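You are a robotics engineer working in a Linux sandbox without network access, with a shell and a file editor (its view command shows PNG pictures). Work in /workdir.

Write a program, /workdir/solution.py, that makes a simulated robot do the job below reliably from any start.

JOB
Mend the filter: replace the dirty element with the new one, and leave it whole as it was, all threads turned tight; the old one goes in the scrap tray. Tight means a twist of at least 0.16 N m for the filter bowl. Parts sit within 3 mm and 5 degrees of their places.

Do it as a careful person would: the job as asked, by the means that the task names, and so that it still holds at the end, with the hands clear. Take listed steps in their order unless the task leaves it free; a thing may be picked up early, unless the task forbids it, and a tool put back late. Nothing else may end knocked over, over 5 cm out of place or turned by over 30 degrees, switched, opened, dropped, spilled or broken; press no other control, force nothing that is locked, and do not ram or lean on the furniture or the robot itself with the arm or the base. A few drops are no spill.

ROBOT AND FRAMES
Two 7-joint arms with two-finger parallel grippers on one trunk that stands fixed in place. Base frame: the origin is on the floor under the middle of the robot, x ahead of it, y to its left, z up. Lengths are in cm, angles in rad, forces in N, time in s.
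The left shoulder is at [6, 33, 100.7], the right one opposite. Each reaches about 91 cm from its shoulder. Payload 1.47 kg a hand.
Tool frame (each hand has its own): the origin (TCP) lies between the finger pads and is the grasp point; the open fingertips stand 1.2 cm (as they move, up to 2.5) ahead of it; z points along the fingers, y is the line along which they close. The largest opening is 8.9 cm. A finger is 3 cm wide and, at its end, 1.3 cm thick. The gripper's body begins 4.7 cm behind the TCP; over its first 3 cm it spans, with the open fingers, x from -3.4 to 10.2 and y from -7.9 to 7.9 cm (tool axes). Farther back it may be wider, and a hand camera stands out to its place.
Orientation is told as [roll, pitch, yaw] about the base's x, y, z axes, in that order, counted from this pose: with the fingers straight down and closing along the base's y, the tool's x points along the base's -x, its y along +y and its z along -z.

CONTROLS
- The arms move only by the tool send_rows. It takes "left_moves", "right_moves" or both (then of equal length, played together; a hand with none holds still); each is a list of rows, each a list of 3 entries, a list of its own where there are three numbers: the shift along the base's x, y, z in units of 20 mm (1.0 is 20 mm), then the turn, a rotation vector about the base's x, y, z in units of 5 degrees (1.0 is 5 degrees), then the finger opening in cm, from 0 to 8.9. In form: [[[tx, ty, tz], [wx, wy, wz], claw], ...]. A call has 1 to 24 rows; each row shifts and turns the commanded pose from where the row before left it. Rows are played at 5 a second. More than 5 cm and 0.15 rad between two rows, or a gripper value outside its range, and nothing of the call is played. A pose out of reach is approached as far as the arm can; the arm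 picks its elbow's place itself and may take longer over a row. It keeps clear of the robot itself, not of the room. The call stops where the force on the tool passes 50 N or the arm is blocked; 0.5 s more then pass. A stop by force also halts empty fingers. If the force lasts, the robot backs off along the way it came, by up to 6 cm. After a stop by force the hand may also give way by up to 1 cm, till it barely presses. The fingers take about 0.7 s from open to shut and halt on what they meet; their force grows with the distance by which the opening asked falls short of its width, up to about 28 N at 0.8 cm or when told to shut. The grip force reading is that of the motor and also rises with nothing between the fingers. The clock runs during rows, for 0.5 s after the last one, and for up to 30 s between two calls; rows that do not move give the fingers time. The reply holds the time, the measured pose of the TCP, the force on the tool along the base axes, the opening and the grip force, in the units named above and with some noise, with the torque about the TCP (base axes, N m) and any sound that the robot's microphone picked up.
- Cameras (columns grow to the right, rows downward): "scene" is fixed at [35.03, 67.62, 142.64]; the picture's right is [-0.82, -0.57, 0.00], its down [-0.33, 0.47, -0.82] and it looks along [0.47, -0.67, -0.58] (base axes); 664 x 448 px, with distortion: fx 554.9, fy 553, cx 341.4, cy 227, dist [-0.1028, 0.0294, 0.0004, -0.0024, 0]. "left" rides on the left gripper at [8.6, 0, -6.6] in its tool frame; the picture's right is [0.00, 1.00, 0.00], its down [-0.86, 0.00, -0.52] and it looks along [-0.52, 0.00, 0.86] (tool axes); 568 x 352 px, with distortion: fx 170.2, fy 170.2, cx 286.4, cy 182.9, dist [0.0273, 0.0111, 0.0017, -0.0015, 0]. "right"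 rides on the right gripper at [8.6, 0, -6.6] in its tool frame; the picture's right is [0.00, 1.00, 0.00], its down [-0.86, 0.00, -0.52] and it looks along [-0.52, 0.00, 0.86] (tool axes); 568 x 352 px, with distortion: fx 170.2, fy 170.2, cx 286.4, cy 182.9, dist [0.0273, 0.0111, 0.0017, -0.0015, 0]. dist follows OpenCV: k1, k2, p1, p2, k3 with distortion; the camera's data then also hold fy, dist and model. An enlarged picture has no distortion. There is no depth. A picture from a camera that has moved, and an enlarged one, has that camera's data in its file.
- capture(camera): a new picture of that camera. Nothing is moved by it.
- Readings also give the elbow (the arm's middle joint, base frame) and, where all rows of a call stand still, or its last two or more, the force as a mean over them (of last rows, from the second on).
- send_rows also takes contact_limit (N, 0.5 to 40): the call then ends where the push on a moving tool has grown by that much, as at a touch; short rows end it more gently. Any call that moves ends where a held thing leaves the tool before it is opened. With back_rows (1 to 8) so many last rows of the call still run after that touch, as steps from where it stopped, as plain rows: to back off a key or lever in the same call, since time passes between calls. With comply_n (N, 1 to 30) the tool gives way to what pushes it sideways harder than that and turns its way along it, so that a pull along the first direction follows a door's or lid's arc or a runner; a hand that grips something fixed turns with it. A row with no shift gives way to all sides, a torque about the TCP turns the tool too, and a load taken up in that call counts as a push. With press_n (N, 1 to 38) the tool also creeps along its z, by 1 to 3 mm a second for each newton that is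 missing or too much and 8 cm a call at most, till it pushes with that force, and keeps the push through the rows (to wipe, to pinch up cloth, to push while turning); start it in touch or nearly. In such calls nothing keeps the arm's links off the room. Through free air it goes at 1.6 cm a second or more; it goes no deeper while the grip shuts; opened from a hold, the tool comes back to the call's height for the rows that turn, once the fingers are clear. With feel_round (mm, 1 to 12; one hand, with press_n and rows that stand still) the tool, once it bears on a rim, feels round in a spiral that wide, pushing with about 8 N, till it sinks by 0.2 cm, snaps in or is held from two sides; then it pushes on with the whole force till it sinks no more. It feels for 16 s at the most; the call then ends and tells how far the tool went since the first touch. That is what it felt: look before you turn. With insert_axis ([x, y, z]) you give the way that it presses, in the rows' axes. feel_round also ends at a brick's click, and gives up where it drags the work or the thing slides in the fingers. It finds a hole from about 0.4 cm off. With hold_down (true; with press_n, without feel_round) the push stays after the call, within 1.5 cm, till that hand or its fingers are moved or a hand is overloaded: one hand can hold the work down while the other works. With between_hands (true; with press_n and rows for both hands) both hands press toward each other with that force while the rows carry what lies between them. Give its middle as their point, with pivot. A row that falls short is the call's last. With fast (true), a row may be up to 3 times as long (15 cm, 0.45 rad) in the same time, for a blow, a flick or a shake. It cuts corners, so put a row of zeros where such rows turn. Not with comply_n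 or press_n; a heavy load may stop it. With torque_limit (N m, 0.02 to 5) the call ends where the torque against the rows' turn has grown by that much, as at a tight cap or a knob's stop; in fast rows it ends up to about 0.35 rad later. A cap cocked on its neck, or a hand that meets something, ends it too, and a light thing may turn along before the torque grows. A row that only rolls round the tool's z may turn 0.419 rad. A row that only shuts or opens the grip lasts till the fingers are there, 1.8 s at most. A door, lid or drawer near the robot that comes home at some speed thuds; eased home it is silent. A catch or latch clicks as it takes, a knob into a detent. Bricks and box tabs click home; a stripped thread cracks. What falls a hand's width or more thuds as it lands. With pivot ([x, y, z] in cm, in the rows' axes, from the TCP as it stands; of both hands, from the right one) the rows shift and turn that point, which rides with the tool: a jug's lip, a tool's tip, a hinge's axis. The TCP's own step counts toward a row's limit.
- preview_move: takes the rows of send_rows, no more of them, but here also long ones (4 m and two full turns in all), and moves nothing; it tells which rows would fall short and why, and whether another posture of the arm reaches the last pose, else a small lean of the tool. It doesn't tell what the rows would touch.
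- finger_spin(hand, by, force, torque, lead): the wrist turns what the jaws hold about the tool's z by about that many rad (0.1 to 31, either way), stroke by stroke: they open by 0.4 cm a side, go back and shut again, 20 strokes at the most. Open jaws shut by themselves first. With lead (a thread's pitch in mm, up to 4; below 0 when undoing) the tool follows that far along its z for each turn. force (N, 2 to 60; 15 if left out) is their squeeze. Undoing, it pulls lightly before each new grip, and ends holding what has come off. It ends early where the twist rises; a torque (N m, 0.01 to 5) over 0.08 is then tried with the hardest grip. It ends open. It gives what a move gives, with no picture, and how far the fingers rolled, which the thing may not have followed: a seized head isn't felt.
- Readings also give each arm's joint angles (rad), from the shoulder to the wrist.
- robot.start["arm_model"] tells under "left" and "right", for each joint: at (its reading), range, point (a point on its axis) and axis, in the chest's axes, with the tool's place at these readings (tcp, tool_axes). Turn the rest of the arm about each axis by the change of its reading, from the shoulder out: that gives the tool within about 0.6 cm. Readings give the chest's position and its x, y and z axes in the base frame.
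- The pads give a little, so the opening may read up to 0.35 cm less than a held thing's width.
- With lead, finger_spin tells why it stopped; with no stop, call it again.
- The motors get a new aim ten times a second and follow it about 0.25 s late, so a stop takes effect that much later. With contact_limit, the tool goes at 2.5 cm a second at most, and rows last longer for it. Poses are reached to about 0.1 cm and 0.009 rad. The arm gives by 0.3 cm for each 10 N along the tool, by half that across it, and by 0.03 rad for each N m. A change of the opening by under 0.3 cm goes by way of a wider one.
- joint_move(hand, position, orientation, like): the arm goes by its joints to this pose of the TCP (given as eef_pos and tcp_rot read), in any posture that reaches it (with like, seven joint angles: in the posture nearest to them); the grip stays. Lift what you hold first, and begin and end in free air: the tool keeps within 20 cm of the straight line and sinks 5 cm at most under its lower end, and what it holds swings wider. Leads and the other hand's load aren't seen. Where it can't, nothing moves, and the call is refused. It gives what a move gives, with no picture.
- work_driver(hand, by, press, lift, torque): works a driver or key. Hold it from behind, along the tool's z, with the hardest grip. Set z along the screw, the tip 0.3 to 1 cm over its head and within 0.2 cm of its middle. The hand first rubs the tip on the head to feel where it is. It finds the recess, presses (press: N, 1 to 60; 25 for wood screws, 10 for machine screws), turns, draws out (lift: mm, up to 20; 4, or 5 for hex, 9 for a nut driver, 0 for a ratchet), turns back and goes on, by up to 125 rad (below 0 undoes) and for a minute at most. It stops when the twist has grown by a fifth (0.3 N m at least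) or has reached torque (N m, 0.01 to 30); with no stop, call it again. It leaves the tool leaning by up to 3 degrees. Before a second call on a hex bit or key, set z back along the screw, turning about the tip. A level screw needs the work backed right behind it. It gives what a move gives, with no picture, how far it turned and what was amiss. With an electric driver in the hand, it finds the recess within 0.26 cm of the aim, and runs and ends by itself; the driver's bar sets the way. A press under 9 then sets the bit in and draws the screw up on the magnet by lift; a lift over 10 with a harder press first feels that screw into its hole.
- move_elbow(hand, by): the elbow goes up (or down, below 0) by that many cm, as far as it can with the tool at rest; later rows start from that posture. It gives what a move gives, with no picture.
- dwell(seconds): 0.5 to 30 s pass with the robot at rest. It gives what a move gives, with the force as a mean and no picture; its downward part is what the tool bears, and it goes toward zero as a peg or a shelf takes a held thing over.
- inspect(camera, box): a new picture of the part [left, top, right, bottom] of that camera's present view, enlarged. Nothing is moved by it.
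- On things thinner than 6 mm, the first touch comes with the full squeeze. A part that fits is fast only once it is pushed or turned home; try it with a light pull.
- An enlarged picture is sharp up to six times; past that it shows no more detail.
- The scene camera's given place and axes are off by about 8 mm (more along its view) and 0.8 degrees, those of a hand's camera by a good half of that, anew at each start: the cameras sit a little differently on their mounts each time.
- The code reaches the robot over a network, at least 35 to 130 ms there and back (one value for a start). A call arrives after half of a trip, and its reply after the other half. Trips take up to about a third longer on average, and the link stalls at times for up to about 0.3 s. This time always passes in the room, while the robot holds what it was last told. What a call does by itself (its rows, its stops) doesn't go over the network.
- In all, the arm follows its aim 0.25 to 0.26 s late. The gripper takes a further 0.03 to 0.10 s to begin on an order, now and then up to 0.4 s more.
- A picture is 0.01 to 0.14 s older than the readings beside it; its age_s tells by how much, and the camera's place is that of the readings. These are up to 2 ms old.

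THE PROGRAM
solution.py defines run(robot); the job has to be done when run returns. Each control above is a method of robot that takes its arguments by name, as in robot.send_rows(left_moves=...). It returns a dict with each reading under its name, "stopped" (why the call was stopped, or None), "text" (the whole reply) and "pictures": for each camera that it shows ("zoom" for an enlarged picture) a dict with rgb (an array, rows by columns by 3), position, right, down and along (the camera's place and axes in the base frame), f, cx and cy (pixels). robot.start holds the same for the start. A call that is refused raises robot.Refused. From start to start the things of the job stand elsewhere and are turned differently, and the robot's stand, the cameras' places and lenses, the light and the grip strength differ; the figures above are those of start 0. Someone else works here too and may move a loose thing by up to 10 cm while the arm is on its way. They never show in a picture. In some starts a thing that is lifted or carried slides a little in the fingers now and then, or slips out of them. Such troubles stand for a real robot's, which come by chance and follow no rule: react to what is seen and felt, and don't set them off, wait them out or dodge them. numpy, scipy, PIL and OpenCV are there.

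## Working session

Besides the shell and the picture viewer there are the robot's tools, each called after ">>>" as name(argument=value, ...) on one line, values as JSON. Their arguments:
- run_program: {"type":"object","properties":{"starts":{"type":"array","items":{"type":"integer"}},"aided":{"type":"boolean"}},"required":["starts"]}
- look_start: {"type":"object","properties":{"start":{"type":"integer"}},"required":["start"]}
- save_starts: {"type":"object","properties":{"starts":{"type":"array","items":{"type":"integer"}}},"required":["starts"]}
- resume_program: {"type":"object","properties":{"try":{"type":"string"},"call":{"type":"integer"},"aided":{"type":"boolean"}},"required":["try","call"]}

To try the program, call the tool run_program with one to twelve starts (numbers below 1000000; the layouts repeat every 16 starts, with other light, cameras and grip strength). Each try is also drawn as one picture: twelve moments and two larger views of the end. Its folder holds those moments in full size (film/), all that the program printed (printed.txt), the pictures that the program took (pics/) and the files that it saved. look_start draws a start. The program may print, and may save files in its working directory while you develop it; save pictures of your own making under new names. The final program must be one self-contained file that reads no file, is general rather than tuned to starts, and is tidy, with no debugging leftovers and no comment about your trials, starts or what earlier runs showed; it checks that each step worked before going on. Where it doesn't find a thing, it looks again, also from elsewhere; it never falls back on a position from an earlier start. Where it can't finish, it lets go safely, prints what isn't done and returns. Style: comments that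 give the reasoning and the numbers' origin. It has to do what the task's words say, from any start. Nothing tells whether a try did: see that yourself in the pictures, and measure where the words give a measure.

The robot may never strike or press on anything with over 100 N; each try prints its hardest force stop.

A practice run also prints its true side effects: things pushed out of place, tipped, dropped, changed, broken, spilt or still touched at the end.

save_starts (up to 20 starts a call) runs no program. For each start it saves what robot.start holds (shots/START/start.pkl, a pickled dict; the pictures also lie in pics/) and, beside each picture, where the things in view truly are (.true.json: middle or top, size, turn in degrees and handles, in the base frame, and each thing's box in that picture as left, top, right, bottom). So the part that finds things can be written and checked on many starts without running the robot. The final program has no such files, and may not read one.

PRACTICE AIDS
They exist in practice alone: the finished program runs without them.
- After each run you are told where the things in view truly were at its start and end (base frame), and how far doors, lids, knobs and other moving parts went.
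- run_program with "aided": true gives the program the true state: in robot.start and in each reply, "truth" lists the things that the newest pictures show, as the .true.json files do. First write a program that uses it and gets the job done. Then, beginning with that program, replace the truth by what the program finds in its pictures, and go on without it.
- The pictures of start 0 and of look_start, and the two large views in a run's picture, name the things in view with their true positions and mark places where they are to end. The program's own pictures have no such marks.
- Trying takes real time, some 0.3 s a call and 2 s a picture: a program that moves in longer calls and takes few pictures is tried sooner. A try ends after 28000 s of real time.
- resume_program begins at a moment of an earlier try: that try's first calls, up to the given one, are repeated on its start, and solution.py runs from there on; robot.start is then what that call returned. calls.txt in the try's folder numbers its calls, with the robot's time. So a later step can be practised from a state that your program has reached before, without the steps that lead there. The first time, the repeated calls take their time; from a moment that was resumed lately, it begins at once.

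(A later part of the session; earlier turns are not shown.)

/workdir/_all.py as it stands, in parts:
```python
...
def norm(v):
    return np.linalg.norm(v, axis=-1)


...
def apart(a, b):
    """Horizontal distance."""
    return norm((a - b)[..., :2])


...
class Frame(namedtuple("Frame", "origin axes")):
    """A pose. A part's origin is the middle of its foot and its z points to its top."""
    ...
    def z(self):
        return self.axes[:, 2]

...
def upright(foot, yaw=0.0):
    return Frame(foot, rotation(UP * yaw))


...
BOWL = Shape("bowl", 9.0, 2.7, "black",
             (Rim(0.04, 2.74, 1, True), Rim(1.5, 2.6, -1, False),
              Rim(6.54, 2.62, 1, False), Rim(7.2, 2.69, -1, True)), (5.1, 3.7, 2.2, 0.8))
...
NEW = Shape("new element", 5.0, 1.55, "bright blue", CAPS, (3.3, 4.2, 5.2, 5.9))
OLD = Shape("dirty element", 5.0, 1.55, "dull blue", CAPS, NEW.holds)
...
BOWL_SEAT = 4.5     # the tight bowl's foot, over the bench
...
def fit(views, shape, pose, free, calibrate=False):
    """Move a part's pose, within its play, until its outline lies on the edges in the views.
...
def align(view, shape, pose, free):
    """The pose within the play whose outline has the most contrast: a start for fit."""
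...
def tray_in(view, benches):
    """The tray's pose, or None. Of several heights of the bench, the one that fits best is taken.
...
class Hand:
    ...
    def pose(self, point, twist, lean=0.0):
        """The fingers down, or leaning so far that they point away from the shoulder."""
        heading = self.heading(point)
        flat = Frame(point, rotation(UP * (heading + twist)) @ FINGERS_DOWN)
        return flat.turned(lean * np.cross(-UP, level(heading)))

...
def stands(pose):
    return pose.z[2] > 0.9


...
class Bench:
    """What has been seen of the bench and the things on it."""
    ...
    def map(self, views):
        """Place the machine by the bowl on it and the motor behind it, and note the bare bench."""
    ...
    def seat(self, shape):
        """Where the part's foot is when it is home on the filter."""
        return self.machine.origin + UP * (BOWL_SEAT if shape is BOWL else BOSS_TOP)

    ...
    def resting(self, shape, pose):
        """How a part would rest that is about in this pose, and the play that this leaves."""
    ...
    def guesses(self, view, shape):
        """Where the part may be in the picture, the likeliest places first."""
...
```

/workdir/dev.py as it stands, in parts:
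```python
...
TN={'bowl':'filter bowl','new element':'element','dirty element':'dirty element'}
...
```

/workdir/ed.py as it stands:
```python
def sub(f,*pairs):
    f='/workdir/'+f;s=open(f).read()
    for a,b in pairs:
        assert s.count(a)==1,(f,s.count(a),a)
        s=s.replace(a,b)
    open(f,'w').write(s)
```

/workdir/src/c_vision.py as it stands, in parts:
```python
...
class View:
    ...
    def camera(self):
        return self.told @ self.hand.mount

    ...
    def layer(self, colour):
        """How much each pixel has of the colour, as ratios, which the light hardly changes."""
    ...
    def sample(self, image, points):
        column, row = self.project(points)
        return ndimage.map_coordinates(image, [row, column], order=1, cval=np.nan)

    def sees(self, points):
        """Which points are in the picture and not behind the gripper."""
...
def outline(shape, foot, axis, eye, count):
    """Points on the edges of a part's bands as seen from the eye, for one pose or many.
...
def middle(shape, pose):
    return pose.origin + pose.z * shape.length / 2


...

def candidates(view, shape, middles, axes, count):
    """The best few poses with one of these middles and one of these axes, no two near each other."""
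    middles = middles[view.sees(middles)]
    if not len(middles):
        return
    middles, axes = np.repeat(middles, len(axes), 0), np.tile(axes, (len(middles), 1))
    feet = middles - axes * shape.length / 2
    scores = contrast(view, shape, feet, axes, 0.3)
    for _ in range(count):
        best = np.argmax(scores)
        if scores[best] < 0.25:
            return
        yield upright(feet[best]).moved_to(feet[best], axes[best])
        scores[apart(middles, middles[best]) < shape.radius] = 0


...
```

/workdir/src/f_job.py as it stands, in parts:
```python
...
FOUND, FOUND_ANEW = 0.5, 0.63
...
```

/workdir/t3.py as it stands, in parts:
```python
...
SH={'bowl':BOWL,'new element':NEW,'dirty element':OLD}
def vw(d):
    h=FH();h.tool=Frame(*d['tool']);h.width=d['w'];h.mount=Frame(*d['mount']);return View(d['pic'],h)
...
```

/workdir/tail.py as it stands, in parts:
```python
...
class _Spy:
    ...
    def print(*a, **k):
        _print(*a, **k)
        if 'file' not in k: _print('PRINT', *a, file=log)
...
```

```bash
cd /workdir && cat src/f_job.py
```

```text
# ---------------------------------------------------------------------------
# The job
# ---------------------------------------------------------------------------

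# The share of an outline that has to lie on edges: where the part is expected, and elsewhere.
# The card's print and the bench's edge can give up to a half by chance.
FOUND, FOUND_ANEW = 0.5, 0.63
STROKE = 5.0        # of the wrist's 6.1 rad of travel
TIGHT = 0.25        # well over the 0.16 N m asked, and just under the 0.3 of the fully squeezed seal
TRIES = 16


class Job:
    def __init__(self, robot):
        self.robot = robot
        self.hands = [Hand(robot, "left"), Hand(robot, "right")]
        self.active = None      # the hand that is over the bench; the other is at rest
        self.bench = None
        self.home = None        # the bowl's pose as it was found

    # Getting about

    def travel(self, hand, goal):
        """Up, across and down, at the lowest height that keeps 1.5 cm from everything."""
        if self.active not in (None, hand):
            self.park()
        self.active = hand
        start = hand.aim

        def at(height):
            return [Frame(at_height(end.origin, height), end.axes) for end in (start, goal)]

        def gap(height):
            points, held = hand_points(hand.opening if not hand.load else hand.width), None
            if hand.load:
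                points, held = np.concatenate([points, part_points(*hand.load)]), hand.load.shape
            poses = [at(height)[0], *hand.way(*at(height), 2.0)]
            return min(1.5, self.bench.clearance(poses, points, held).min())

        height = max(start.origin[2], goal.origin[2])
        if self.bench and gap(height) < 1.5:
            height = max(height + np.arange(0, 20, 1.5), key=gap)
        for pose in (*at(height), goal):
            hand.move(pose)

    def park(self):
        """Take the working hand to rest, and undo the drift of its elbow."""
        hand = self.active
        self.travel(hand, hand.rest_pose(np.clip(hand.twist(), 1.2, TURN - 1.2)))
        hand.unfold()

    def nearest(self, point):
        return min(self.hands, key=lambda hand: norm(point - hand.shoulder))

    def lookouts(self):
        """Hands and their poses for a look over all that the arms reach, at shoulder height."""
        for twist, ahead, inwards in ((None, 51, (13, 33)), (math.pi, 58, (33, 13, -8))):
            for hand in self.hands:
                for inward in inwards:
                    point = hand.shoulder + (ahead, -inward * np.sign(hand.shoulder[1]), 5)
                    yield hand, hand.pose(point, twist or hand.plain)

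    def headroom(self, hand, tool, shape):
        """How far the open hand has to rise from a grip to be 1.5 cm over the part."""
        top = part_points(shape, self.bench.parts[shape])[:, 2].max()
        return top + 1.5 - tool.place(hand_points(opening_for(shape)))[:, 2].min()

    # Finding things

    def spot(self, hand, shape, search=True):
        """Look for the part from where the hand is and note its pose; gives the view or None."""
        wide = hand.look()
        last = self.bench.parts.get(shape)
        for guess in self.bench.guesses(wide, shape) if search else [last]:
            pose, free = self.bench.resting(shape, guess)
            view = hand.enlarge(wide, shape, pose)
            if view:
                pose, share = fit([view], shape, align(view, shape, pose, free), free)
                if share > (FOUND if guess is last else FOUND_ANEW):
                    pose = (last or pose).moved_to(pose.origin, pose.z)
                    self.bench.parts[shape] = turned_to_fin(view, pose) if shape is BOWL and stands(pose) else pose
                    return view
        return None

    def find(self, hand, shape):
        """Look for the part: twice from here, as it may be moving, and then from elsewhere."""
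        if self.spot(hand, shape) or self.spot(hand, shape):
            return
        places = []
        if shape in self.bench.parts:
            above = at_height(middle(shape, self.bench.parts[shape]), self.bench.height + 20)
            places = [(hand, hand.pose(above, twist)) for twist in (hand.plain, math.pi)]
        for hand, pose in itertools.chain(places, self.lookouts()):
            self.travel(hand, pose)
            if self.spot(hand, shape):
                return
        raise Failed(f"the {shape.name} was not found")

    def calibrate(self, hand):
        """Fit the bowl's pose and the camera's place on the hand together.

        The bowl stands fast, so views from all sides tell the two apart; those with a lean
        do so for the height as well.
        """
        views, feet = [], []
        backward = hand.twist() > math.pi
        for twist, lean in ((LEAST_TWIST, 0.5), (1.7, 0.0), (math.pi, 0.5), (4.7, 0.0)):
            tool = hand.pose(middle(BOWL, self.bench.parts[BOWL]), TURN - twist if backward else twist, lean)
            # At 10 cm from its middle, the fingertips pass some 4 cm over the bowl.
            self.travel(hand, tool.shifted(-10 * tool.z))
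            if view := self.spot(hand, BOWL):
                views.append(view)
                feet.append(self.bench.parts[BOWL].origin)
        if len(views) < 3:
            raise Failed(f"the {hand.side} camera does not show the bowl from enough sides")
        # A first estimate: each view has the bowl off by the camera's shift, which turns with the hand.
        slopes = np.concatenate([np.hstack([np.eye(3), -view.told.axes]) for view in views])
        foot, shift = np.linalg.lstsq(slopes, np.concatenate(feet), rcond=None)[0].reshape(2, 3)
        hand.mount = upright(shift)
        pose = upright(foot, self.bench.parts[BOWL].yaw)
        self.bench.parts[BOWL], share = fit(views, BOWL, pose, play((1, 1, 1)), calibrate=True)
        if share < FOUND:
            raise Failed(f"the {hand.side} camera's views of the bowl do not agree")

    def survey(self):
        """Find the tray, the filter and the new element, and calibrate the cameras."""
        for hand in self.hands:
            hand.unfold()
        views, tray = [], None
        for hand, pose in self.lookouts():
            self.travel(hand, pose)
            views.append(hand.look())
            # The tray's size tells the bench's height to about 2 cm; a second view of the bench
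            # fills in what the first has hidden.
            if len(views) > 1 and (tray := tray_in(views[-1], hand.shoulder[2] - np.arange(10, 45, 0.5))):
                break
        if not tray:
            raise Failed("the scrap tray was not found")
        self.bench = Bench(tray)
        self.find(hand, BOWL)
        feet = []
        for hand in sorted(self.hands, key=lambda hand: hand is not self.active):
            self.calibrate(hand)
            feet.append(self.bench.parts[BOWL].origin)
        if norm(feet[0] - feet[1]) > 1.0:
            raise Failed("the two cameras do not agree on where the filter is")
        self.home = self.bench.parts[BOWL] = upright(np.mean(feet, 0), self.bench.parts[BOWL].yaw)
        self.bench.map(views)
        self.bench.parts[OLD] = upright(self.bench.seat(OLD))
        hand, pose = next(self.lookouts())
        self.travel(hand, pose)
        self.find(hand, NEW)

    # Picking up and setting down

    def pick_up(self, shape, goal):
        """Grip the part in a way that serves for the goal, or else for a spot on the way there.

        Where there is none, drag it toward the open.
        """
        for goal in (goal, self.bench.free_spot(shape)):
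            if plan := self.cheapest(self.bench.best_grasp, shape, goal):
                self.take(shape, *plan)
                return
        plan = self.cheapest(self.bench.best_drag, shape)
        if not plan or self.bench.on_filter(self.bench.parts[shape]):
            raise Failed(f"the {shape.name} is where the fingers cannot get at it")
        self.drag(shape, *plan)

    def cheapest(self, planner, *arguments):
        """The hand for which the planner finds the better way, and that way; None if neither has one."""
        options = [(hand, *planner(hand, *arguments)) for hand in self.hands]
        hand, cost, *way = min(options, key=lambda option: option[1] + 0.3 * (option[0] is not self.active))
        return (hand, *way) if cost < np.inf else None

    def drag(self, shape, hand, tool, shift):
        """Press lightly on the part with the shut fingertips, and draw it along."""
        hand.set_fingers(0.0)
        self.travel(hand, tool.shifted(UP * 2.5))
        if hand.probe(-4.0, limit=3):
            hand.play(hand.way(hand.aim, hand.aim.shifted(shift), 0.4), press_n=4, insert_axis=[0, 0, -1])
        hand.probe(10.0, limit=12, step=1.0)
        hand.set_fingers(opening_for(shape))
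        self.find(hand, shape)

    def take(self, shape, hand, tool, pose):
        """Grip the part with the tool's pose planned for it, unless it is no longer there."""
        grip = pose.inverse() @ tool
        rise = self.headroom(hand, tool, shape)
        hand.set_fingers(opening_for(shape))
        self.travel(hand, tool.shifted(UP * rise))
        self.bench.parts[shape] = pose
        self.find(hand, shape)
        seen = self.bench.parts[shape]
        if not same_place(shape, seen, pose, 1.0):
            return
        tool = pose.moved_to(seen.origin, seen.z) @ grip
        self.travel(hand, tool.shifted(UP * rise))
        # Someone may move it even now, so feel the way down and look again before shutting.
        there = (not hand.probe(-rise, limit=5) and self.spot(hand, shape, search=False)
                 and same_place(shape, self.bench.parts[shape], seen, 0.5))
        if not (there and hand.grip(shape)):
            hand.set_fingers(opening_for(shape))
            hand.probe(tool.origin[2] + rise - hand.aim.origin[2], limit=10)
            return
        hand.take_on(shape, self.bench.parts[shape])
        # Nothing is forced: the part has to come away with a light pull.
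        if hand.probe(2.0, limit=12):
            self.let_go(hand)
            raise Failed(f"the {shape.name} does not come away")

    def check_load(self, hand):
        """Measure how the part sits in the fingers, in which it may have slid."""
        shape, held = hand.load
        wide = hand.look()
        pose = hand.tool @ held
        view = hand.enlarge(wide, shape, pose)
        if view:
            # The pads keep it centred and square, and its weight draws it downward.
            free = play((0.06, 0.06, 1.2), (0.005, 0.005, 0))
            pose, share = fit([view], shape, align(view, shape, pose, free), free)
            if share > FOUND:
                hand.load = Load(shape, hand.tool.inverse() @ pose)

    def put(self, hand, goal):
        """Set the load down by touch and let go; False if it does not get home and is still held."""
        shape = hand.load.shape
        tool = self.bench.best_put(hand, hand.load, goal)[1]
        if tool is None:
            return False
        self.travel(hand, tool.shifted(UP * goal.hover))
        self.check_load(hand)
        if self.bench.in_tray(goal.point) and not self.tray_still_there(hand):
            return self.put(hand, self.bench.in_scrap())
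        tool = set_down(tool, hand.load, goal.point)
        # Pause 1.2 cm over the seat's edge, to allow for a part that slides on the way.
        pause = goal.entry + 1.2
        hand.move(tool.shifted(UP * goal.hover))
        touched = hand.probe(pause - goal.hover)
        if not touched:
            if goal.entry:
                hand.creep_to(tool.shifted(UP * pause))
            touched = hand.probe(-pause - 1.0, step=0.25)

        def short():
            return hand.tool.origin[2] - set_down(hand.tool, hand.load, goal.point).origin[2]

        if touched and short() > goal.slack:
            self.check_load(hand)
        if touched and goal.slack < short() < goal.entry + 0.8:
            # It bears on the edge of its seat.
            hand.play([hand.aim] * 4, press_n=8, feel_round=5, insert_axis=[0, 0, -1])
        if touched and short() < goal.slack:
            self.let_go(hand)
            self.find(hand, shape)
            if self.bench.in_tray(goal.point):
                self.tray_still_there(self.active)
            return True
        hand.probe(tool.origin[2] + goal.hover - hand.aim.origin[2], limit=12)
        self.bench.note_taken(goal.point)
        return False

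    def tray_still_there(self, hand):
        """Note where the tray is now; False if it has been moved."""
        before = self.bench.tray
        poses = (hand.pose(at_height(before.origin, self.bench.height + 22), twist, 0.2)
                 for twist in (hand.plain, math.pi))
        while not (tray := tray_in(hand.look(), [self.bench.height])):
            pose = next(poses, None)
            if pose is None:
                raise Failed("the scrap tray was not found")
            self.travel(hand, pose)
            before = None
        self.bench.tray = tray
        return before is not None and apart(tray.origin, before.origin) < 1.5

    def let_go(self, hand):
        shape = hand.load.shape
        self.bench.parts[shape] = hand.tool @ hand.load.pose
        hand.set_fingers(opening_for(shape))
        hand.move(hand.aim.shifted(UP * self.headroom(hand, hand.aim, shape)))

    def carry(self, shape, where, arrived):
        """Bring the part to the goal that where() gives, until it is seen to have arrived."""
        for _ in range(TRIES):
            if self.active.load:
                # Where this grip does not serve, set the part on the bench and take a fresh one.
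                if not self.put(self.active, where()):
                    self.put(self.active, self.bench.free_spot(shape))
            elif arrived(self.bench.parts[shape]):
                return
            else:
                self.pick_up(shape, where())
        raise Failed(f"the {shape.name} could not be put in its place")

    def recover(self):
        """After an upset, rise clear, straighten the arm out, and look for a part that was lost."""
        hand, lost = self.active, None
        if hand.load and not hand.holds():
            lost = hand.load.shape
            self.bench.parts[lost], hand.load = hand.tool @ hand.load.pose, None
        elif hand.load and self.bench.on_filter(hand.tool @ hand.load.pose) and self.is_low(hand):
            self.let_go(hand)
        if not hand.load:
            hand.set_fingers(max(hand.opening, hand.width + 1))
        hand.probe(8.0, limit=12, step=1.0)
        if not lost:
            self.park()
            return
        hand.set_fingers(OPEN)
        self.find(hand, lost)
        # It may have struck the other parts, except one that is in the tray or under the bowl.
        covered = self.bench.on_filter(self.bench.parts[BOWL])
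        for shape, pose in list(self.bench.parts.items()):
            if not (shape is lost or self.bench.in_tray(pose.origin) or covered and self.bench.on_filter(pose)):
                self.find(self.active, shape)

    def is_low(self, hand):
        """Whether the load is down on the filter, where it may be fast."""
        return (hand.tool @ hand.load.pose).origin[2] < self.bench.seat(hand.load.shape)[2] + 1.0

    def persist(self, step):
        """Do the step, going on after each upset from the state that it left."""
        for _ in range(TRIES):
            try:
                return step()
            except Upset as upset:
                print(upset)
                self.recover()
        raise Failed("it was upset again and again")

    # The thread

    def grip_bowl(self, hand, twist):
        """Take a fresh grip on the bowl where it stands on the filter, squarely on its axis."""
        pose = hand.tool @ hand.load.pose if hand.load else self.bench.parts[BOWL]
        self.bench.parts[BOWL] = pose = pose.moved_to(at_height(self.home.origin, pose.origin[2]), UP)
        tool = hand.pose(pose.origin + UP * BOWL.holds[0], twist)
        if hand.load:
            hand.set_fingers(2 * BOWL.radius + 1.2)
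            hand.roll(twist - hand.twist(), step=0.38)
        else:
            rise = self.headroom(hand, tool, BOWL)
            self.travel(hand, tool.shifted(UP * rise))
            hand.set_fingers(opening_for(BOWL))
            if hand.probe(-rise, limit=5):
                raise Upset("the fingers do not get round the bowl")
        hand.creep_to(tool)
        if not hand.grip(BOWL):
            hand.set_fingers(opening_for(BOWL))
            raise Upset("the fingers do not hold the bowl")
        hand.take_on(BOWL, pose)

    def wind(self, hand, angle, **options):
        """Turn the bowl (above 0 undoes it), stroke by stroke; True if the twist stopped that."""
        way = np.sign(angle)
        while abs(angle) > 1e-3:
            travel = STROKE / 2 + way * (math.pi - hand.twist())
            if not hand.load or travel < min(abs(angle), 0.5):
                self.grip_bowl(hand, math.pi - way * STROKE / 2)
                travel = STROKE
            stroke = way * min(abs(angle), travel)
            if hand.roll(stroke, stroke / TURN * PITCH, **options):
                return True
            angle -= stroke
        return False

    def unscrew(self):
        """Undo the bowl until a light pull lifts it; ends with the bowl in the hand."""
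        hand = self.nearest(self.home.origin)
        angle = THREAD_TURNS * TURN + 0.8
        for _ in range(4):
            if self.wind(hand, angle, torque_limit=1.5):
                raise Failed("the bowl does not turn")
            height = hand.aim.origin[2]
            if not hand.probe(1.5, limit=10, step=0.3):
                return
            hand.move(Frame(at_height(hand.aim.origin, height), hand.aim.axes))
            angle = TURN
        raise Failed("the bowl does not come off its thread")

    def screw_on(self):
        """Screw the bowl down from the start of its thread; True if it ends tight and home."""
        hand = self.nearest(self.home.origin)
        # The seal is squeezed over the last 0.55 rad, by 0.5 N m a rad; then comes a hard stop.
        # So wind briskly only till short of that, and go on in ever smaller steps.
        self.wind(hand, 0.7 - THREAD_TURNS * TURN, torque_limit=0.25)
        twist, left = hand.twist_felt(), 1.5 * TURN
        while twist < TIGHT and left > 0:
            step = np.clip(1.3 * (TIGHT - twist) + 0.015, 0, 0.25)
            self.wind(hand, -step)
            twist, left = hand.twist_felt(), left - step
        self.let_go(hand)
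        self.find(hand, BOWL)
        print(f"the bowl was turned down with {twist:.2f} N m")
        return twist >= TIGHT and self.is_home(BOWL, self.bench.parts[BOWL])

    # The steps

    def is_home(self, shape, pose):
        return norm(pose.origin - self.bench.seat(shape)) < 0.3 and pose.z[2] > math.cos(math.radians(5))

    def take_bowl_off(self):
        if not self.active.load and self.bench.on_filter(self.bench.parts[BOWL]):
            self.unscrew()
        self.carry(BOWL, lambda: self.bench.free_spot(BOWL),
                   lambda pose: stands(pose) and self.bench.gap_round(BOWL, pose) > 2.0)

    def scrap_old_element(self):
        self.carry(OLD, self.bench.in_scrap, lambda pose: self.bench.in_tray(middle(OLD, pose)))

    def fit_new_element(self):
        entry = SPIGOT_TOP - BOSS_TOP
        goal = Goal(self.bench.seat(NEW), entry + 2.5, slack=entry / 2, lean=0.65, entry=entry)
        self.carry(NEW, lambda: goal, lambda pose: self.is_home(NEW, pose))

    def put_bowl_on(self):
        if not self.active.load:
            # A bowl that slipped may have knocked the element off.
            self.fit_new_element()
        start = self.bench.seat(BOWL) + UP * THREAD_TURNS * PITCH
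        entry = self.bench.seat(NEW)[2] - start[2]
        # The thread takes wherever it is begun, and the bowl is tight 0.08 rad short of whole
        # turns from there; so it is put on pointing nearly as it was found.
        goal = Goal(start, entry + NEW.length + 2.5, lean=0.65, entry=entry, yaw=self.home.yaw - 0.08)
        for attempt in range(3):
            if attempt:
                self.unscrew()
            self.carry(BOWL, lambda: goal, self.bench.on_filter)
            if self.screw_on():
                return
        raise Failed("the bowl does not go tight on its thread")

    def withdraw(self):
        """Set down what is still held, and take the hands away."""
        hand = self.active
        if hand is None:
            return
        if hand.load:
            hand.probe(self.bench.height - hand.aim.origin[2])
            self.let_go(hand)
        self.park()


def run(robot):
    job = Job(robot)
    steps = [("find the parts", job.survey),
             ("take the bowl off", job.take_bowl_off),
             ("put the dirty element in the scrap tray", job.scrap_old_element),
             ("fit the new element", job.fit_new_element),
             ("screw the bowl on tight", job.put_bowl_on)]
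    try:
        while steps:
            job.persist(steps[0][1])
            print("done:", steps.pop(0)[0])
    except (Failed, Upset, robot.Refused) as reason:
        print(f"stopped, as {reason}. Not done: {'; '.join(name for name, _ in steps)}")
    try:
        job.withdraw()
    except (Upset, robot.Refused) as reason:
        print(f"the hands are not clear, as {reason}")
```

```bash
cd /workdir && cat t12.py; echo ------; cat dev.py; echo ------; cat tail.py; echo ------; cat fault.py fpar.py; echo ------; cat t3.py; echo -----; cat sumr.py; ls runs | tail -30
```

```text
from t3 import *
R={}
for f in sorted(glob.glob('runs/01[789]_*/data.pkl')+glob.glob('runs/020_*/data.pkl')):
    for d in pickle.load(open(f,'rb')):
        if d['who'] not in('spot',) or not d['truth'] or d['share']<.5: continue
        sh=SH[d['shape']];p=Frame(*d['pose'])
        if norm(middle(sh,p)-d['truth']['centre'])>1: continue
        v=vw(d);P,N,s=outline(sh,p.origin,p.z,v.camera.origin,32);s=s&v.sees(P)
        R.setdefault((d['shape'],bool(stands(p))),[]).append(np.nanmedian(v.sample(v.layer(sh.colour),(P+.15*N)[s])))
for k,r in R.items(): print(k,len(r),np.percentile(r,[0,5,50,95,100]))
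------
import glob,pickle,os,sys
def source(): return ''.join(open(f).read() for f in sorted(glob.glob('/workdir/src/*.py')))
exec(compile(source(),'/workdir/_all.py','exec'));open('/workdir/_all.py','w').write(source())
np.set_printoptions(precision=2,suppress=True,linewidth=170)
from mont import montage
class FH:
    def __init__(s,p=None,R=None,w=8.9): s.mount=Frame(np.zeros(3),np.eye(3));s.tool=Frame(p,R);s.width=w
def mkview(d,key='zoom',hand=None):
    hand=hand or FH();hand.tool=Frame(np.array(d['p']),np.array(d['R']));hand.width=float(d['w']);return View(d[key],hand)
TN={'bowl':'filter bowl','new element':'element','dirty element':'dirty element'}
def tpose(d,sh): return upright(np.array(d['truth'][TN[sh.name]]['centre'])-[0,0,sh.length/2])
def overlay(v,sh,pose):
    im=np.ascontiguousarray(v.picture['rgb'][:,:,::-1]).copy();p,n,s=edges(v,sh,pose,.1)
    for u,w,ss in zip(*v.project(p),s): cv2.circle(im,(int(round(u)),int(round(w))),1,(0,255,0) if abs(ss)<.06 else (0,0,255),-1)
    return im
def drawbox(im,v,box,c=(0,255,255)):
    P=box.frame.place(grid(*zip(box.low,box.high)))
    for i in range(8):
        for b in(1,2,4):
            if not i&b:
                L=P[i]+np.linspace(0,1,12)[:,None]*(P[i|b]-P[i]);u,w=v.project(L)
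                if ((L-v.camera.origin)@v.camera.z).min()>1: cv2.polylines(im,[np.c_[u,w].round().astype(np.int32)],False,c,1,cv2.LINE_AA)
------

# ======== development wrapper (not part of the final program) ========
import sys, pickle, time, traceback
_run = run
_TN = {'bowl': 'filter bowl', 'new element': 'element', 'dirty element': 'dirty element'}
FAULT = globals().get('FAULT')
class _Spy:
    def __init__(s, robot, log):
        s.r, s.log, s.start, s.Refused, s.T, s.clock, s.job, s.n = robot, log, robot.start, robot.Refused, {}, 0, None, 0
        s.upd(robot.start)
    def upd(s, r):
        for t in r.get('truth', []): s.T[t['name']] = t
        s.clock = r.get('clock', s.clock)
    def __getattr__(s, name):
        def call(**k):
            if FAULT: k = FAULT(s, name, k) or k
            r = getattr(s.r, name)(**k); s.upd(r); s.n += 1
            if name in ('send_rows', 'joint_move'):
                side = k.get('hand') or ('left' if 'left_moves' in k else 'right')
                extra = [x for x in r['text'].split('\n') if not x.startswith(('clock', 'left_', 'right_', 'chest', 'left joints allow', 'right joints allow', 'stops so far', 'stopped in'))]
                who = [f.name for f in traceback.extract_stack()[:-1] if f.name not in ('play', '<module>', 'run', 'call')][-3:]
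                print(s.n, s.clock, side[0], '/'.join(who), len(k.get(side + '_moves', [])), r[side + '_eef_pos'], r[side + '_tcp_rot'], 'F', r[side + '_contact_force'], 'Tz', r[side + '_torque'][2], 'w', r[side + '_grip_width'], 'q', [r[side + '_joint angles'][i] for i in (0, 4, 5, 6)], ('STOP ' + r['stopped'][:110]) if r['stopped'] else '', ('>> ' + ' | '.join(extra)[:300]) if extra else '', file=s.log)
            return r
        return call
def run(robot):
    global fit, print
    log = open('log.txt', 'w'); spy = _Spy(robot, log); D = []
    _fit = fit; _print = print
    def print(*a, **k):
        _print(*a, **k)
        if 'file' not in k: _print('PRINT', *a, file=log)
    def fit(views, shape, pose, free, calibrate=False):
        out, share = _fit(views, shape, pose, free, calibrate)
        t = spy.T.get(_TN[shape.name]); who = traceback.extract_stack()[-2].name
        err = np.round(middle(shape, out) - t['centre'], 2).tolist() if t else None
        print('   FIT', len(D), who, shape.name, views[0].hand.side, 'share %.2f' % share, np.round(middle(shape, out), 2).tolist(), 'tilt %.1f' % math.degrees(math.acos(min(1, out.z[2]))), 'err', err, t and (t['tilt'], t['yaw']), ('mount', np.round(views[0].hand.mount.origin, 2).tolist()) if calibrate else '', file=log)
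        v = views[-1]
        if who == 'check_load' and t: print('      INHAND true', np.round((np.array(t['centre']) - v.tool.origin) @ v.tool.axes, 2).tolist(), 'was', np.round((middle(shape, v.tool @ v.hand.load.pose) - v.tool.origin) @ v.tool.axes, 2).tolist(), 'tool tilt %.1f' % math.degrees(math.acos(min(1, -v.tool.z[2]))), file=log)
        D.append(dict(who=who, shape=shape.name, side=v.hand.side, pic=v.picture, tool=tuple(v.tool), w=v.opening, mount=tuple(v.hand.mount), guess=tuple(pose), free=free, pose=tuple(out), share=share, truth=t, clock=spy.clock))
        return out, share
    _look = Hand.look
    def look(self):
        v = _look(self)
        D.append(dict(who='look', side=self.side, pic=v.picture, tool=tuple(v.tool), w=v.opening, mount=tuple(self.mount), all=dict(spy.T), clock=spy.clock))
        return v
    Hand.look = look
    _felt = Hand.twist_felt
    def felt(self):
        t = _felt(self); print('   TWIST %.3f' % t, spy.T.get('filter bowl'), file=log); return t
    Hand.twist_felt = felt
    _init = Job.__init__
    def init(self, r): _init(self, r); spy.job = self
    Job.__init__ = init
    try:
        _run(spy)
    except Exception:
        traceback.print_exc(file=sys.stdout); traceback.print_exc(file=log)
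    pickle.dump(D, open('data.pkl', 'wb')); log.close()
------

# ======== development: forced drops ========
import traceback as _tb
_F = {}
def FAULT(spy, name, k):
    if not _F:
        rng = np.random.default_rng(int(spy.start['pictures']['scene']['rgb'].astype(np.int64).sum()) + SEED)
        steps = rng.choice(['take_bowl_off', 'scrap_old_element', 'fit_new_element', 'put_bowl_on'], NDROP, replace=False, p=PD)
        _F.update(plan={s: rng.uniform(0.15, 1.0) for s in steps}, rng=rng)
        print('FAULTS', _F['plan'], file=spy.log)
    if name != 'send_rows' or not spy.job or not spy.job.active or not spy.job.active.load: return
    st = [f.name for f in _tb.extract_stack()]
    step = next((s for s in _F['plan'] if s in st), None)
    if not step or 'travel' not in st or 'put' not in st: return
    hand = spy.job.active; key = hand.side + '_moves'; rows = [list(r) for r in k[key]]
    if sum(math.hypot(*r[0][:2]) for r in rows) < 2: return
    i = min(int(_F['plan'].pop(step) * len(rows)), len(rows) - 1)
    rows = rows[:i + 2]; rows += [[[0, 0, 0], [0, 0, 0], 0.0]] * (i + 5 - len(rows))
    rows = [[r[0], r[1], hand.width + 0.8 if i <= j < i + 2 else 0.0] for j, r in enumerate(rows)]
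    print('DROP', step, 'row', i, 'of', len(k[key]), file=spy.log)
    return {**k, key: rows[:24]}
SEED=0;NDROP=2;PD=[.25,.25,.25,.25]
------
from dev import *
SH={'bowl':BOWL,'new element':NEW,'dirty element':OLD}
def vw(d):
    h=FH();h.tool=Frame(*d['tool']);h.width=d['w'];h.mount=Frame(*d['mount']);return View(d['pic'],h)
if __name__=='__main__':
    D=pickle.load(open(sys.argv[1]+'/data.pkl','rb'));ims=[]
    for i in map(int,sys.argv[2:]):
        d=D[i];v=vw(d)
        if d['who']=='look': ims.append(np.ascontiguousarray(v.picture['rgb'][:,:,::-1]));continue
        print(i,d['who'],d['share'],v.picture['rgb'].shape,d['truth'])
        ims.append(overlay(v,SH[d['shape']],Frame(*d['pose'])))
    montage(ims,'v/a.png',3,1)
-----
import sys,re,glob,numpy as np
# one line per run: what the log says
for f in sorted(sum([glob.glob(a) for a in sys.argv[1:]],[]),key=lambda f:(f[:8],int(f.split('start')[-1]))):
    L=open(f+'/log.txt').read().split('\n')
    sh={};err=[];sl=[];odd=[];q0=0;q6=0;F=0;Tz=0
    for l in L:
        m=re.match(r'\s+FIT \d+ (\w+) (bowl|new element|dirty element) (\w+) share ([\d.]+) .* err (\[.*?\]|None)',l)
        if m:
            sh.setdefault(m[1][:3],[]).append(float(m[4]))
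        m=re.match(r'\s+INHAND true (\[.*?\]) was (\[.*?\])',l)
        if m:
            d=np.subtract(eval(m[1]),eval(m[2]))
            if np.linalg.norm(d)>.3: sl.append(d.round(1).tolist())
        m=re.match(r'(\d+) [\d.]+ \w (\S+) .* F (\[.*?\]) Tz (\S+) .* q (\[.*?\])(.*)',l)
        if m:
            q=eval(m[5]);q0=max(q0,abs(q[0]));q6=max(q6,abs(q[3]));F=max(F,np.linalg.norm(eval(m[3])));Tz=max(Tz,abs(float(m[4])))
            if '>>' in m[6] and 'STOP' not in m[6]: odd.append(m[1]+':'+m[6].strip()[:50])
            if 'STOP' in m[6] and not m[2].endswith('put/probe'): odd.append(m[1]+':'+m[2].split('/',1)[-1]+' '+m[6].split('): ')[-1][:30])
        if l.startswith('PRINT') and 'done:' not in l[:12] and 'turned down' not in l: odd.append(l[6:90])
    s=np.array(sh.get('spo',[0]))
    print(f[5:],'spots',len(s),'miss',(s<=.5).sum(),'lowest hit %.2f'%s[s>.5].min(initial=9),'top miss %.2f'%s[s<=.5].max(initial=0),'load',sh.get('che'),'slid',sl,'q0 %.1f q6 %.2f F %.0f Tz %.2f'%(q0,q6,F,Tz),odd)
018_start38
018_start39
018_start40
018_start41
018_start42
018_start43
019_start33
019_start35
019_start36
019_start37
019_start39
019_start40
019_start44
019_start45
019_start46
019_start47
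019_start48
019_start49
020_start32
020_start33
020_start34
020_start35
020_start36
020_start37
020_start38
020_start39
020_start43
020_start45
020_start46
020_start47
```

```bash
cd /workdir && cat ed.py && cat > /tmp/e1.py <<'EOF'
import sys; sys.path.insert(0,'/workdir')
from ed import sub
sub('src/c_vision.py',('''def candidates(view''','''def has_colour(view, shape, pose):
    """Whether the bands in that pose have this part's colour, which alone tells the elements apart.

    In the blue layer the new one's caps read 0.4 to 0.55, and the dirty one's up to 0.25.
    """
    points, normals, shown = outline(shape, pose.origin, pose.z, view.camera.origin, 32)
    within = (points + 0.15 * normals)[shown & view.sees(points)]
    blue = np.nanmedian(view.sample(view.layer("bright blue"), within))
    return blue > 0.3 if shape is NEW else blue < 0.35


def candidates(view'''))
sub('src/f_job.py',('''                if share > (FOUND if guess is last else FOUND_ANEW):''','''                if share > (FOUND if guess is last else FOUND_ANEW) and has_colour(view, shape, pose):'''))
EOF
python3 /tmp/e1.py && cat > t13.py <<'EOF'
from t3 import *
R={}
for f in sorted(glob.glob('runs/01[6789]_*/data.pkl')+glob.glob('runs/02*_*/data.pkl')):
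    for d in pickle.load(open(f,'rb')):
        if d['who'] not in('spot',) or not d['truth'] or d['share']<.5: continue
        sh=SH[d['shape']];p=Frame(*d['pose'])
        if norm(middle(sh,p)-d['truth']['centre'])>1: continue
        v=vw(d);P,N,s=outline(sh,p.origin,p.z,v.camera.origin,32);s=s&v.sees(P)
        R.setdefault((d['shape'],bool(stands(p))),[]).append(np.nanmedian(v.sample(v.layer('bright blue'),(P+.15*N)[s])))
for k,r in R.items(): print(k,len(r),np.percentile(r,[0,1,5,50,95,99,100]))
EOF
python3 t13.py; grep -n "DROP\|PRINT" runs/020_start33/log.txt; grep -n "FIT" runs/020_start33/log.txt | tail -60 | cut -c1-170
```

```text
def sub(f,*pairs):
    f='/workdir/'+f;s=open(f).read()
    for a,b in pairs:
        assert s.count(a)==1,(f,s.count(a),a)
        s=s.replace(a,b)
    open(f,'w').write(s)
('bowl', True) 593 [-0.05 -0.04 -0.01  0.04  0.07  0.08  0.1 ]
('new element', True) 203 [0.37 0.4  0.43 0.49 0.54 0.55 0.55]
('dirty element', True) 137 [0.06 0.11 0.12 0.19 0.24 0.26 0.26]
('new element', False) 7 [0.43 0.43 0.44 0.47 0.5  0.51 0.51]
('bowl', False) 73 [-0.04 -0.04 -0.03  0.03  0.05  0.07  0.07]
('dirty element', False) 5 [0.13 0.13 0.13 0.17 0.23 0.23 0.23]
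43:PRINT done: find the parts
66:DROP take_bowl_off row 16 of 20
68:PRINT the bowl has left the fingers
215:PRINT stopped, as the bowl was not found. Not done: take the bowl off; put the dirty element in the scrap tray; fit the new element; screw the bowl on tight
143:   FIT 90 spot bowl right share 0.08 [64.33, 5.56, 78.6] tilt 0.0 err [-7.77, 0.06, 0.8] (136, -97.0) 
144:   FIT 91 spot bowl right share 0.21 [73.05, 12.25, 78.44] tilt 0.0 err [0.95, 6.75, 0.64] (136, -97.0) 
145:   FIT 92 spot bowl right share 0.22 [73.25, 10.13, 78.75] tilt 0.0 err [1.15, 4.63, 0.95] (136, -97.0) 
146:   FIT 93 spot bowl right share 0.17 [68.62, 14.04, 83.87] tilt 2.1 err [-3.48, 8.54, 6.07] (136, -97.0) 
147:   FIT 94 spot bowl right share 0.27 [72.15, 12.63, 77.07] tilt 90.0 err [0.05, 7.13, -0.73] (136, -97.0) 
148:   FIT 95 spot bowl right share 0.28 [54.77, -16.98, 76.81] tilt 90.0 err [-17.33, -22.48, -0.99] (136, -97.0) 
149:   FIT 96 spot bowl right share 0.24 [53.55, -12.91, 76.63] tilt 90.0 err [-18.55, -18.41, -1.17] (136, -97.0) 
150:   FIT 97 spot bowl right share 0.17 [57.71, -9.2, 76.9] tilt 90.0 err [-14.39, -14.7, -0.9] (136, -97.0) 
155:   FIT 99 spot bowl left share 0.01 [64.14, 5.29, 78.74] tilt 0.0 err [-7.96, -0.21, 0.94] (136, -97.0) 
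156:   FIT 100 spot bowl left share 0.15 [44.17, -2.21, 78.6] tilt 0.0 err [-27.93, -7.71, 0.8] (136, -97.0) 
157:   FIT 101 spot bowl left share 0.34 [48.42, -2.67, 78.61] tilt 0.0 err [-23.68, -8.17, 0.81] (136, -97.0) 
158:   FIT 102 spot bowl left share 0.22 [74.46, 9.24, 78.46] tilt 0.0 err [2.36, 3.74, 0.66] (136, -97.0) 
159:   FIT 103 spot bowl left share 0.14 [68.33, 14.03, 83.56] tilt 2.9 err [-3.77, 8.53, 5.76] (136, -97.0) 
160:   FIT 104 spot bowl left share 0.35 [74.54, 11.53, 77.08] tilt 90.0 err [2.44, 6.03, -0.72] (136, -97.0) 
161:   FIT 105 spot bowl left share 0.26 [73.69, 15.85, 76.5] tilt 90.0 err [1.59, 10.35, -1.3] (136, -97.0) 
162:   FIT 106 spot bowl left share 0.19 [52.54, -8.26, 76.49] tilt 90.0 err [-19.56, -13.76, -1.31] (136, -97.0) 
163:   FIT 107 spot bowl left share 0.22 [70.89, 19.72, 76.49] tilt 90.0 err [-1.21, 14.22, -1.31] (136, -97.0) 
165:   FIT 109 spot bowl left share 0.04 [64.1, 3.69, 78.59] tilt 0.0 err [-8.0, -1.81, 0.79] (136, -97.0) 
166:   FIT 110 spot bowl left share 0.15 [45.28, 11.22, 78.6] tilt 0.0 err [-26.82, 5.72, 0.8] (136, -97.0) 
167:   FIT 111 spot bowl left share 0.31 [49.54, 12.41, 78.47] tilt 0.0 err [-22.56, 6.91, 0.67] (136, -97.0) 
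168:   FIT 112 spot bowl left share 0.13 [50.97, 14.53, 78.45] tilt 0.0 err [-21.13, 9.03, 0.65] (136, -97.0) 
169:   FIT 113 spot bowl left share 0.24 [68.26, 13.84, 83.76] tilt 1.7 err [-3.84, 8.34, 5.96] (136, -97.0) 
170:   FIT 114 spot bowl left share 0.35 [73.37, 10.5, 76.66] tilt 90.0 err [1.27, 5.0, -1.14] (136, -97.0) 
171:   FIT 115 spot bowl left share 0.35 [74.52, 13.71, 77.1] tilt 90.0 err [2.42, 8.21, -0.7] (136, -97.0) 
172:   FIT 116 spot bowl left share 0.42 [45.04, 41.15, 76.66] tilt 90.0 err [-27.06, 35.65, -1.14] (136, -97.0) 
173:   FIT 117 spot bowl left share 0.15 [65.29, 9.41, 76.95] tilt 90.0 err [-6.81, 3.91, -0.85] (136, -97.0) 
175:   FIT 119 spot bowl left share 0.10 [63.66, 3.63, 78.6] tilt 0.0 err [-8.44, -1.87, 0.8] (136, -97.0) 
176:   FIT 120 spot bowl left share 0.33 [49.76, 28.85, 78.76] tilt 0.0 err [-22.34, 23.35, 0.96] (136, -97.0) 
177:   FIT 121 spot bowl left share 0.12 [45.3, 25.79, 78.61] tilt 0.0 err [-26.8, 20.29, 0.81] (136, -97.0) 
178:   FIT 122 spot bowl left share 0.08 [61.31, 69.11, 78.59] tilt 0.0 err [-10.79, 63.61, 0.79] (136, -97.0) 
179:   FIT 123 spot bowl left share 0.18 [68.31, 13.86, 82.98] tilt 3.0 err [-3.79, 8.36, 5.18] (136, -97.0) 
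180:   FIT 124 spot bowl left share 0.27 [48.57, 59.89, 76.96] tilt 90.0 err [-23.53, 54.39, -0.84] (136, -97.0) 
181:   FIT 125 spot bowl left share 0.30 [46.24, 53.95, 76.63] tilt 90.0 err [-25.86, 48.45, -1.17] (136, -97.0) 
182:   FIT 126 spot bowl left share 0.33 [44.67, 56.98, 76.47] tilt 90.0 err [-27.43, 51.48, -1.33] (136, -97.0) 
183:   FIT 127 spot bowl left share 0.25 [46.45, 61.18, 76.94] tilt 90.0 err [-25.65, 55.68, -0.86] (136, -97.0) 
188:   FIT 129 spot bowl right share 0.02 [64.43, 4.41, 78.44] tilt 0.0 err [-7.67, -1.09, 0.64] (136, -97.0) 
189:   FIT 130 spot bowl right share 0.26 [48.11, 2.87, 78.76] tilt 0.0 err [-23.99, -2.63, 0.96] (136, -97.0) 
190:   FIT 131 spot bowl right share 0.13 [43.8, 2.62, 78.6] tilt 0.0 err [-28.3, -2.88, 0.8] (136, -97.0) 
191:   FIT 132 spot bowl right share 0.16 [50.61, 4.69, 78.44] tilt 0.0 err [-21.49, -0.81, 0.64] (136, -97.0) 
192:   FIT 133 spot bowl right share 0.21 [68.63, 14.2, 83.93] tilt 2.3 err [-3.47, 8.7, 6.13] (136, -97.0) 
193:   FIT 134 spot bowl right share 0.56 [74.65, 14.27, 77.11] tilt 90.0 err [2.55, 8.77, -0.69] (136, -97.0) 
194:   FIT 135 spot bowl right share 0.35 [74.76, 11.2, 76.8] tilt 90.0 err [2.66, 5.7, -1.0] (136, -97.0) 
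195:   FIT 136 spot bowl right share 0.26 [70.63, 18.71, 77.11] tilt 90.0 err [-1.47, 13.21, -0.69] (136, -97.0) 
196:   FIT 137 spot bowl right share 0.23 [70.75, -8.62, 76.65] tilt 90.0 err [-1.35, -14.12, -1.15] (136, -97.0) 
198:   FIT 139 spot bowl right share 0.03 [64.19, 5.13, 78.44] tilt 0.0 err [-7.91, -0.37, 0.64] (136, -97.0) 
199:   FIT 140 spot bowl right share 0.14 [44.81, -10.5, 78.61] tilt 0.0 err [-27.29, -16.0, 0.81] (136, -97.0) 
200:   FIT 141 spot bowl right share 0.24 [49.12, -12.09, 78.46] tilt 0.0 err [-22.98, -17.59, 0.66] (136, -97.0) 
201:   FIT 142 spot bowl right share 0.08 [73.66, -1.19, 78.75] tilt 0.0 err [1.56, -6.69, 0.95] (136, -97.0) 
202:   FIT 143 spot bowl right share 0.25 [68.65, 14.18, 83.21] tilt 2.7 err [-3.45, 8.68, 5.41] (136, -97.0) 
203:   FIT 144 spot bowl right share 0.29 [56.13, -17.3, 77.07] tilt 90.0 err [-15.97, -22.8, -0.73] (136, -97.0) 
204:   FIT 145 spot bowl right share 0.24 [53.56, -9.89, 76.81] tilt 90.0 err [-18.54, -15.39, -0.99] (136, -97.0) 
205:   FIT 146 spot bowl right share 0.38 [70.45, -8.3, 76.48] tilt 90.0 err [-1.65, -13.8, -1.32] (136, -97.0) 
206:   FIT 147 spot bowl right share 0.17 [56.6, -5.22, 76.8] tilt 90.0 err [-15.5, -10.72, -1.0] (136, -97.0) 
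208:   FIT 149 spot bowl right share 0.04 [63.46, 5.23, 78.6] tilt 0.0 err [-8.64, -0.27, 0.8] (136, -97.0) 
209:   FIT 150 spot bowl right share 0.12 [44.9, -25.25, 78.75] tilt 0.0 err [-27.2, -30.75, 0.95] (136, -97.0) 
210:   FIT 151 spot bowl right share 0.26 [49.21, -28.34, 78.77] tilt 0.0 err [-22.89, -33.84, 0.97] (136, -97.0) 
211:   FIT 152 spot bowl right share 0.15 [59.01, -11.09, 78.85] tilt 0.0 err [-13.09, -16.59, 1.05] (136, -97.0) 
212:   FIT 153 spot bowl right share 0.22 [44.9, -25.91, 76.96] tilt 90.0 err [-27.2, -31.41, -0.84] (136, -97.0) 
213:   FIT 154 spot bowl right share 0.16 [48.0, -29.36, 76.97] tilt 90.0 err [-24.1, -34.86, -0.83] (136, -97.0) 
214:   FIT 155 spot bowl right share 0.16 [55.01, -19.71, 76.64] tilt 90.0 err [-17.09, -25.21, -1.16] (136, -97.0) 
```

```bash
cd /workdir && cat t7.py; cat > offb.py <<'EOF'
from t3 import *
import time
def load(dirn):
    """offline bench from the run's first looks"""
    D=pickle.load(open(dirn+'/data.pkl','rb'))
    cal=[i for i,d in enumerate(D) if d['who']=='calibrate']
    mounts={D[i]['side']:D[i]['mount'] for i in cal}
    first=next(i for i,d in enumerate(D) if d['who']=='spot')
    views=[]
    for d in D[:first-1]:
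        v=vw(d);v.hand.mount=Frame(*mounts[d['side']]);views.append(v)
    foot=np.mean([D[i]['pose'][0] for i in cal],0)
    b=Bench(tray_in(views[-1],[foot[2]-BOWL_SEAT]))
    b.parts[BOWL]=upright(foot);b.map(views);b.parts[OLD]=upright(b.seat(OLD))
    n=next(d for d in D if d['who']=='spot' and d['shape']=='new element' and d['share']>.6)
    b.parts[NEW]=Frame(*n['pose'])
    return D,b
EOF
cat > t14.py <<'EOF'
from offb import *
D,b=load(sys.argv[1]);sh=SH[sys.argv[2]];t0=float(sys.argv[3]);n=int(sys.argv[4])
del b.parts[sh]
looks=[(i,d) for i,d in enumerate(D) if d['who']=='look' and d['clock']>t0][:n]
for i,d in looks:
    v=vw(d);T=d['all'][TN[sh.name]];print('look',i,d['side'],d['clock'],v.camera.origin,T['centre'],T['tilt'])
    t=time.time()
    for g in b.guesses(v,sh):
        p,free=b.resting(sh,g)
        e=norm(middle(sh,g)-T['centre'])
        if e<4:
            q,s=fit([v],sh,align(v,sh,p,free),free)
            print('   ',middle(sh,g),g.z,'err %.1f'%e,'->',middle(sh,q)-T['centre'],'tilt %.0f share %.2f'%(np.degrees(np.arccos(q.z[2])),s),'%.1fs'%(time.time()-t))
    print('   total %.1fs'%(time.time()-t))
EOF
grep -n "^6[0-9] \|^7[0-9] " runs/020_start33/log.txt | cut -c1-90 | head -20; python3 t14.py runs/020_start33 bowl 110 8
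```

```text
from t3 import *
seen=set();ims=[]
for f in sorted(glob.glob('runs/01[89]_*/data.pkl')):
    n=int(f.split('start')[1].split('/')[0])%16
    D=pickle.load(open(f,'rb'));T={**D[0]['all'],**D[1]['all']}
    if n in seen: continue
    seen.add(n)
    V=[vw(D[0]),vw(D[1])];b=Bench(upright(np.array(T['scrap tray']['centre'])-[0,0,1.7]))
    b.parts[BOWL]=upright(np.array(T['filter bowl']['centre'])-[0,0,4.5]);b.map(V)
    b.parts[NEW]=upright(np.array(T['element']['centre'])-[0,0,2.5]);b.parts[OLD]=upright(b.seat(OLD))
    g=b.free_spot(BOWL);k=np.argmin(apart(b.spots,g.point))
    print(n,'filter',b.machine.origin[:2],'new',T['element']['centre'][:2],'tray',T['scrap tray']['centre'][:2],'->',g.point[:2],'rel',(g.point-b.machine.origin)[:2],'room %.1f inland %.1f'%(b.room[k],b.inland[k]))
    im=np.ascontiguousarray(V[0].picture['rgb'][:,:,::-1]).copy();drawbox(im,V[0],part_box(BOWL,upright(g.point)))
    for u,w in zip(*V[0].project(b.spots[(b.inland>0)&(b.inland<1.5)])): cv2.circle(im,(int(u),int(w)),1,(0,255,0),-1)
    ims.append(im)
montage(ims,'v/a.png',4,.8)
41:60 89.5 l survey/travel/move 5 [56.84, 20.11, 105.81] [0.0, 0.0, 0.148] F [0.0, -0.1, 0
44:64 93.1 l grip_bowl/travel/move 4 [68.44, 14.17, 105.64] [-0.008, -0.013, 0.347] F [0.6
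45:65 95.3 l grip_bowl/travel/move 4 [68.64, 14.1, 90.34] [0.0, 0.0, 0.349] F [0.5, -0.9, 
46:66 96.7 l wind/grip_bowl/set_fingers 3 [68.63, 14.09, 90.35] [0.0, 0.0, 0.347] F [0.3, 
47:67 100.1 l wind/grip_bowl/probe 14 [68.48, 14.08, 83.64] [0.0, 0.0, 0.347] F [-0.3, 0.5
48:68 101.9 l grip_bowl/grip/set_fingers 3 [68.5, 14.0, 83.67] [0.0, 0.0, 0.347] F [0.7, -
49:69 106.1 l unscrew/wind/roll 18 [68.5, 14.01, 83.83] [0.0, -0.002, -0.936] F [-0.3, -0.
50:70 107.5 l wind/grip_bowl/set_fingers 3 [68.5, 14.01, 83.83] [0.0, -0.002, -0.936] F [-
51:71 110.9 l wind/grip_bowl/roll 14 [68.51, 14.03, 83.87] [-0.002, 0.0, 0.344] F [1.4, -0
52:72 112.3 l grip_bowl/grip/set_fingers 3 [68.43, 13.96, 83.9] [-0.002, 0.0, 0.351] F [-0
53:73 116.5 l unscrew/wind/roll 18 [68.45, 14.05, 84.05] [-0.001, 0.0, -0.927] F [-1.1, 1.
54:74 117.9 l wind/grip_bowl/set_fingers 3 [68.51, 13.98, 84.02] [-0.002, 0.0, -0.935] F [
55:75 121.3 l wind/grip_bowl/roll 14 [68.47, 14.06, 84.05] [0.002, 0.002, 0.348] F [-0.2, 
56:76 122.2 l grip_bowl/creep_to/move 1 [68.47, 14.05, 83.94] [0.002, 0.002, 0.354] F [0.2
57:77 123.6 l grip_bowl/grip/set_fingers 3 [68.46, 13.99, 83.97] [0.0, 0.002, 0.353] F [0.
58:78 128.5 l unscrew/wind/roll 18 [68.48, 14.02, 84.1] [0.0, 0.002, -0.93] F [1.8, 0.0, -
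59:79 130.7 l wind/grip_bowl/set_fingers 3 [68.45, 14.02, 84.14] [0.0, 0.002, -0.93] F [-0
look 24 left 158.8 [ 71.09   7.86 105.92] [72.1, 5.5, 77.8] 136
    [69.49  5.86 78.59] [0. 0. 1.] err 2.8 -> [-2.4   0.05  0.31] tilt 10 share 0.63 0.6s
    [73.09  9.06 78.59] [0. 0. 1.] err 3.8 -> [1.6  4.35 0.6 ] tilt 20 share 0.35 0.9s
    [71.09  6.06 80.69] [-0.83  0.48  0.3 ] err 3.1 -> [-1.09  0.62  2.71] tilt 72 share 0.62 16.0s
   total 16.2s
look 34 left 165.6 [ 71.09   7.86 105.92] [72.1, 5.5, 77.8] 136
    [69.49  5.86 78.59] [0. 0. 1.] err 2.8 -> [-2.41  0.04  0.28] tilt 10 share 0.62 0.6s
    [73.09  9.06 78.59] [0. 0. 1.] err 3.8 -> [1.59 4.35 0.59] tilt 20 share 0.35 0.8s
    [71.09  6.06 80.69] [-0.83  0.48  0.3 ] err 3.1 -> [-1.09  0.63  2.71] tilt 72 share 0.61 14.5s
   total 14.7s
look 44 left 181.5 [ 54.11   4.76 100.14] [72.1, 5.5, 77.8] 136
    [70.51  8.76 78.59] [0. 0. 1.] err 3.7 -> [-1.19  3.44  0.9 ] tilt 24 share 0.56 0.5s
    [70.31  7.76 76.79] [-1.  0.  0.] err 3.1 -> [-2.9   1.52  0.31] tilt 88 share 0.49 2.7s
   total 10.9s
look 52 left 195.7 [ 70.8    0.15 100.01] [72.1, 5.5, 77.8] 136
    [72.8   2.95 78.59] [0. 0. 1.] err 2.8 -> [ 0.17 -2.33  1.07] tilt 7 share 0.50 0.5s
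    [69.2   5.75 78.59] [0. 0. 1.] err 3.0 -> [-2.89  0.89 -0.31] tilt 9 share 0.53 0.7s
    [71.4   5.55 80.69] [-0.41  0.71  0.56] err 3.0 -> [-0.75  0.18  2.66] tilt 63 share 0.53 14.1s
   total 14.3s
look 62 left 209.5 [ 48.01  18.74 111.81] [72.1, 5.5, 77.8] 136
    [70.41  7.94 78.59] [0. 0. 1.] err 3.1 -> [-2.49  3.09  1.86] tilt 6 share 0.51 0.6s
    [71.41  9.14 76.79] [ 0. -1. -0.] err 3.8 -> [-0.75  3.38 -0.98] tilt 90 share 0.48 3.0s
   total 3.7s
look 72 left 219.4 [ 47.96   1.55 111.78] [72.1, 5.5, 77.8] 136
   total 5.6s
look 81 right 233.7 [ 48.52 -18.32 112.95] [72.1, 5.5, 77.8] 136
    [72.92  9.28 78.59] [0. 0. 1.] err 4.0 -> [1.15 4.51 0.17] tilt 6 share 0.58 0.5s
    [73.72  4.48 78.59] [0. 0. 1.] err 2.1 -> [ 0.18 -1.52  2.25] tilt 33 share 0.65 0.7s
   total 7.6s
look 89 right 242.7 [ 48.37  -1.15 112.8 ] [72.1, 5.5, 77.8] 136
    [73.17  9.25 78.59] [0. 0. 1.] err 4.0 -> [1.32 4.8  0.16] tilt 7 share 0.56 0.5s
   total 6.3s
```

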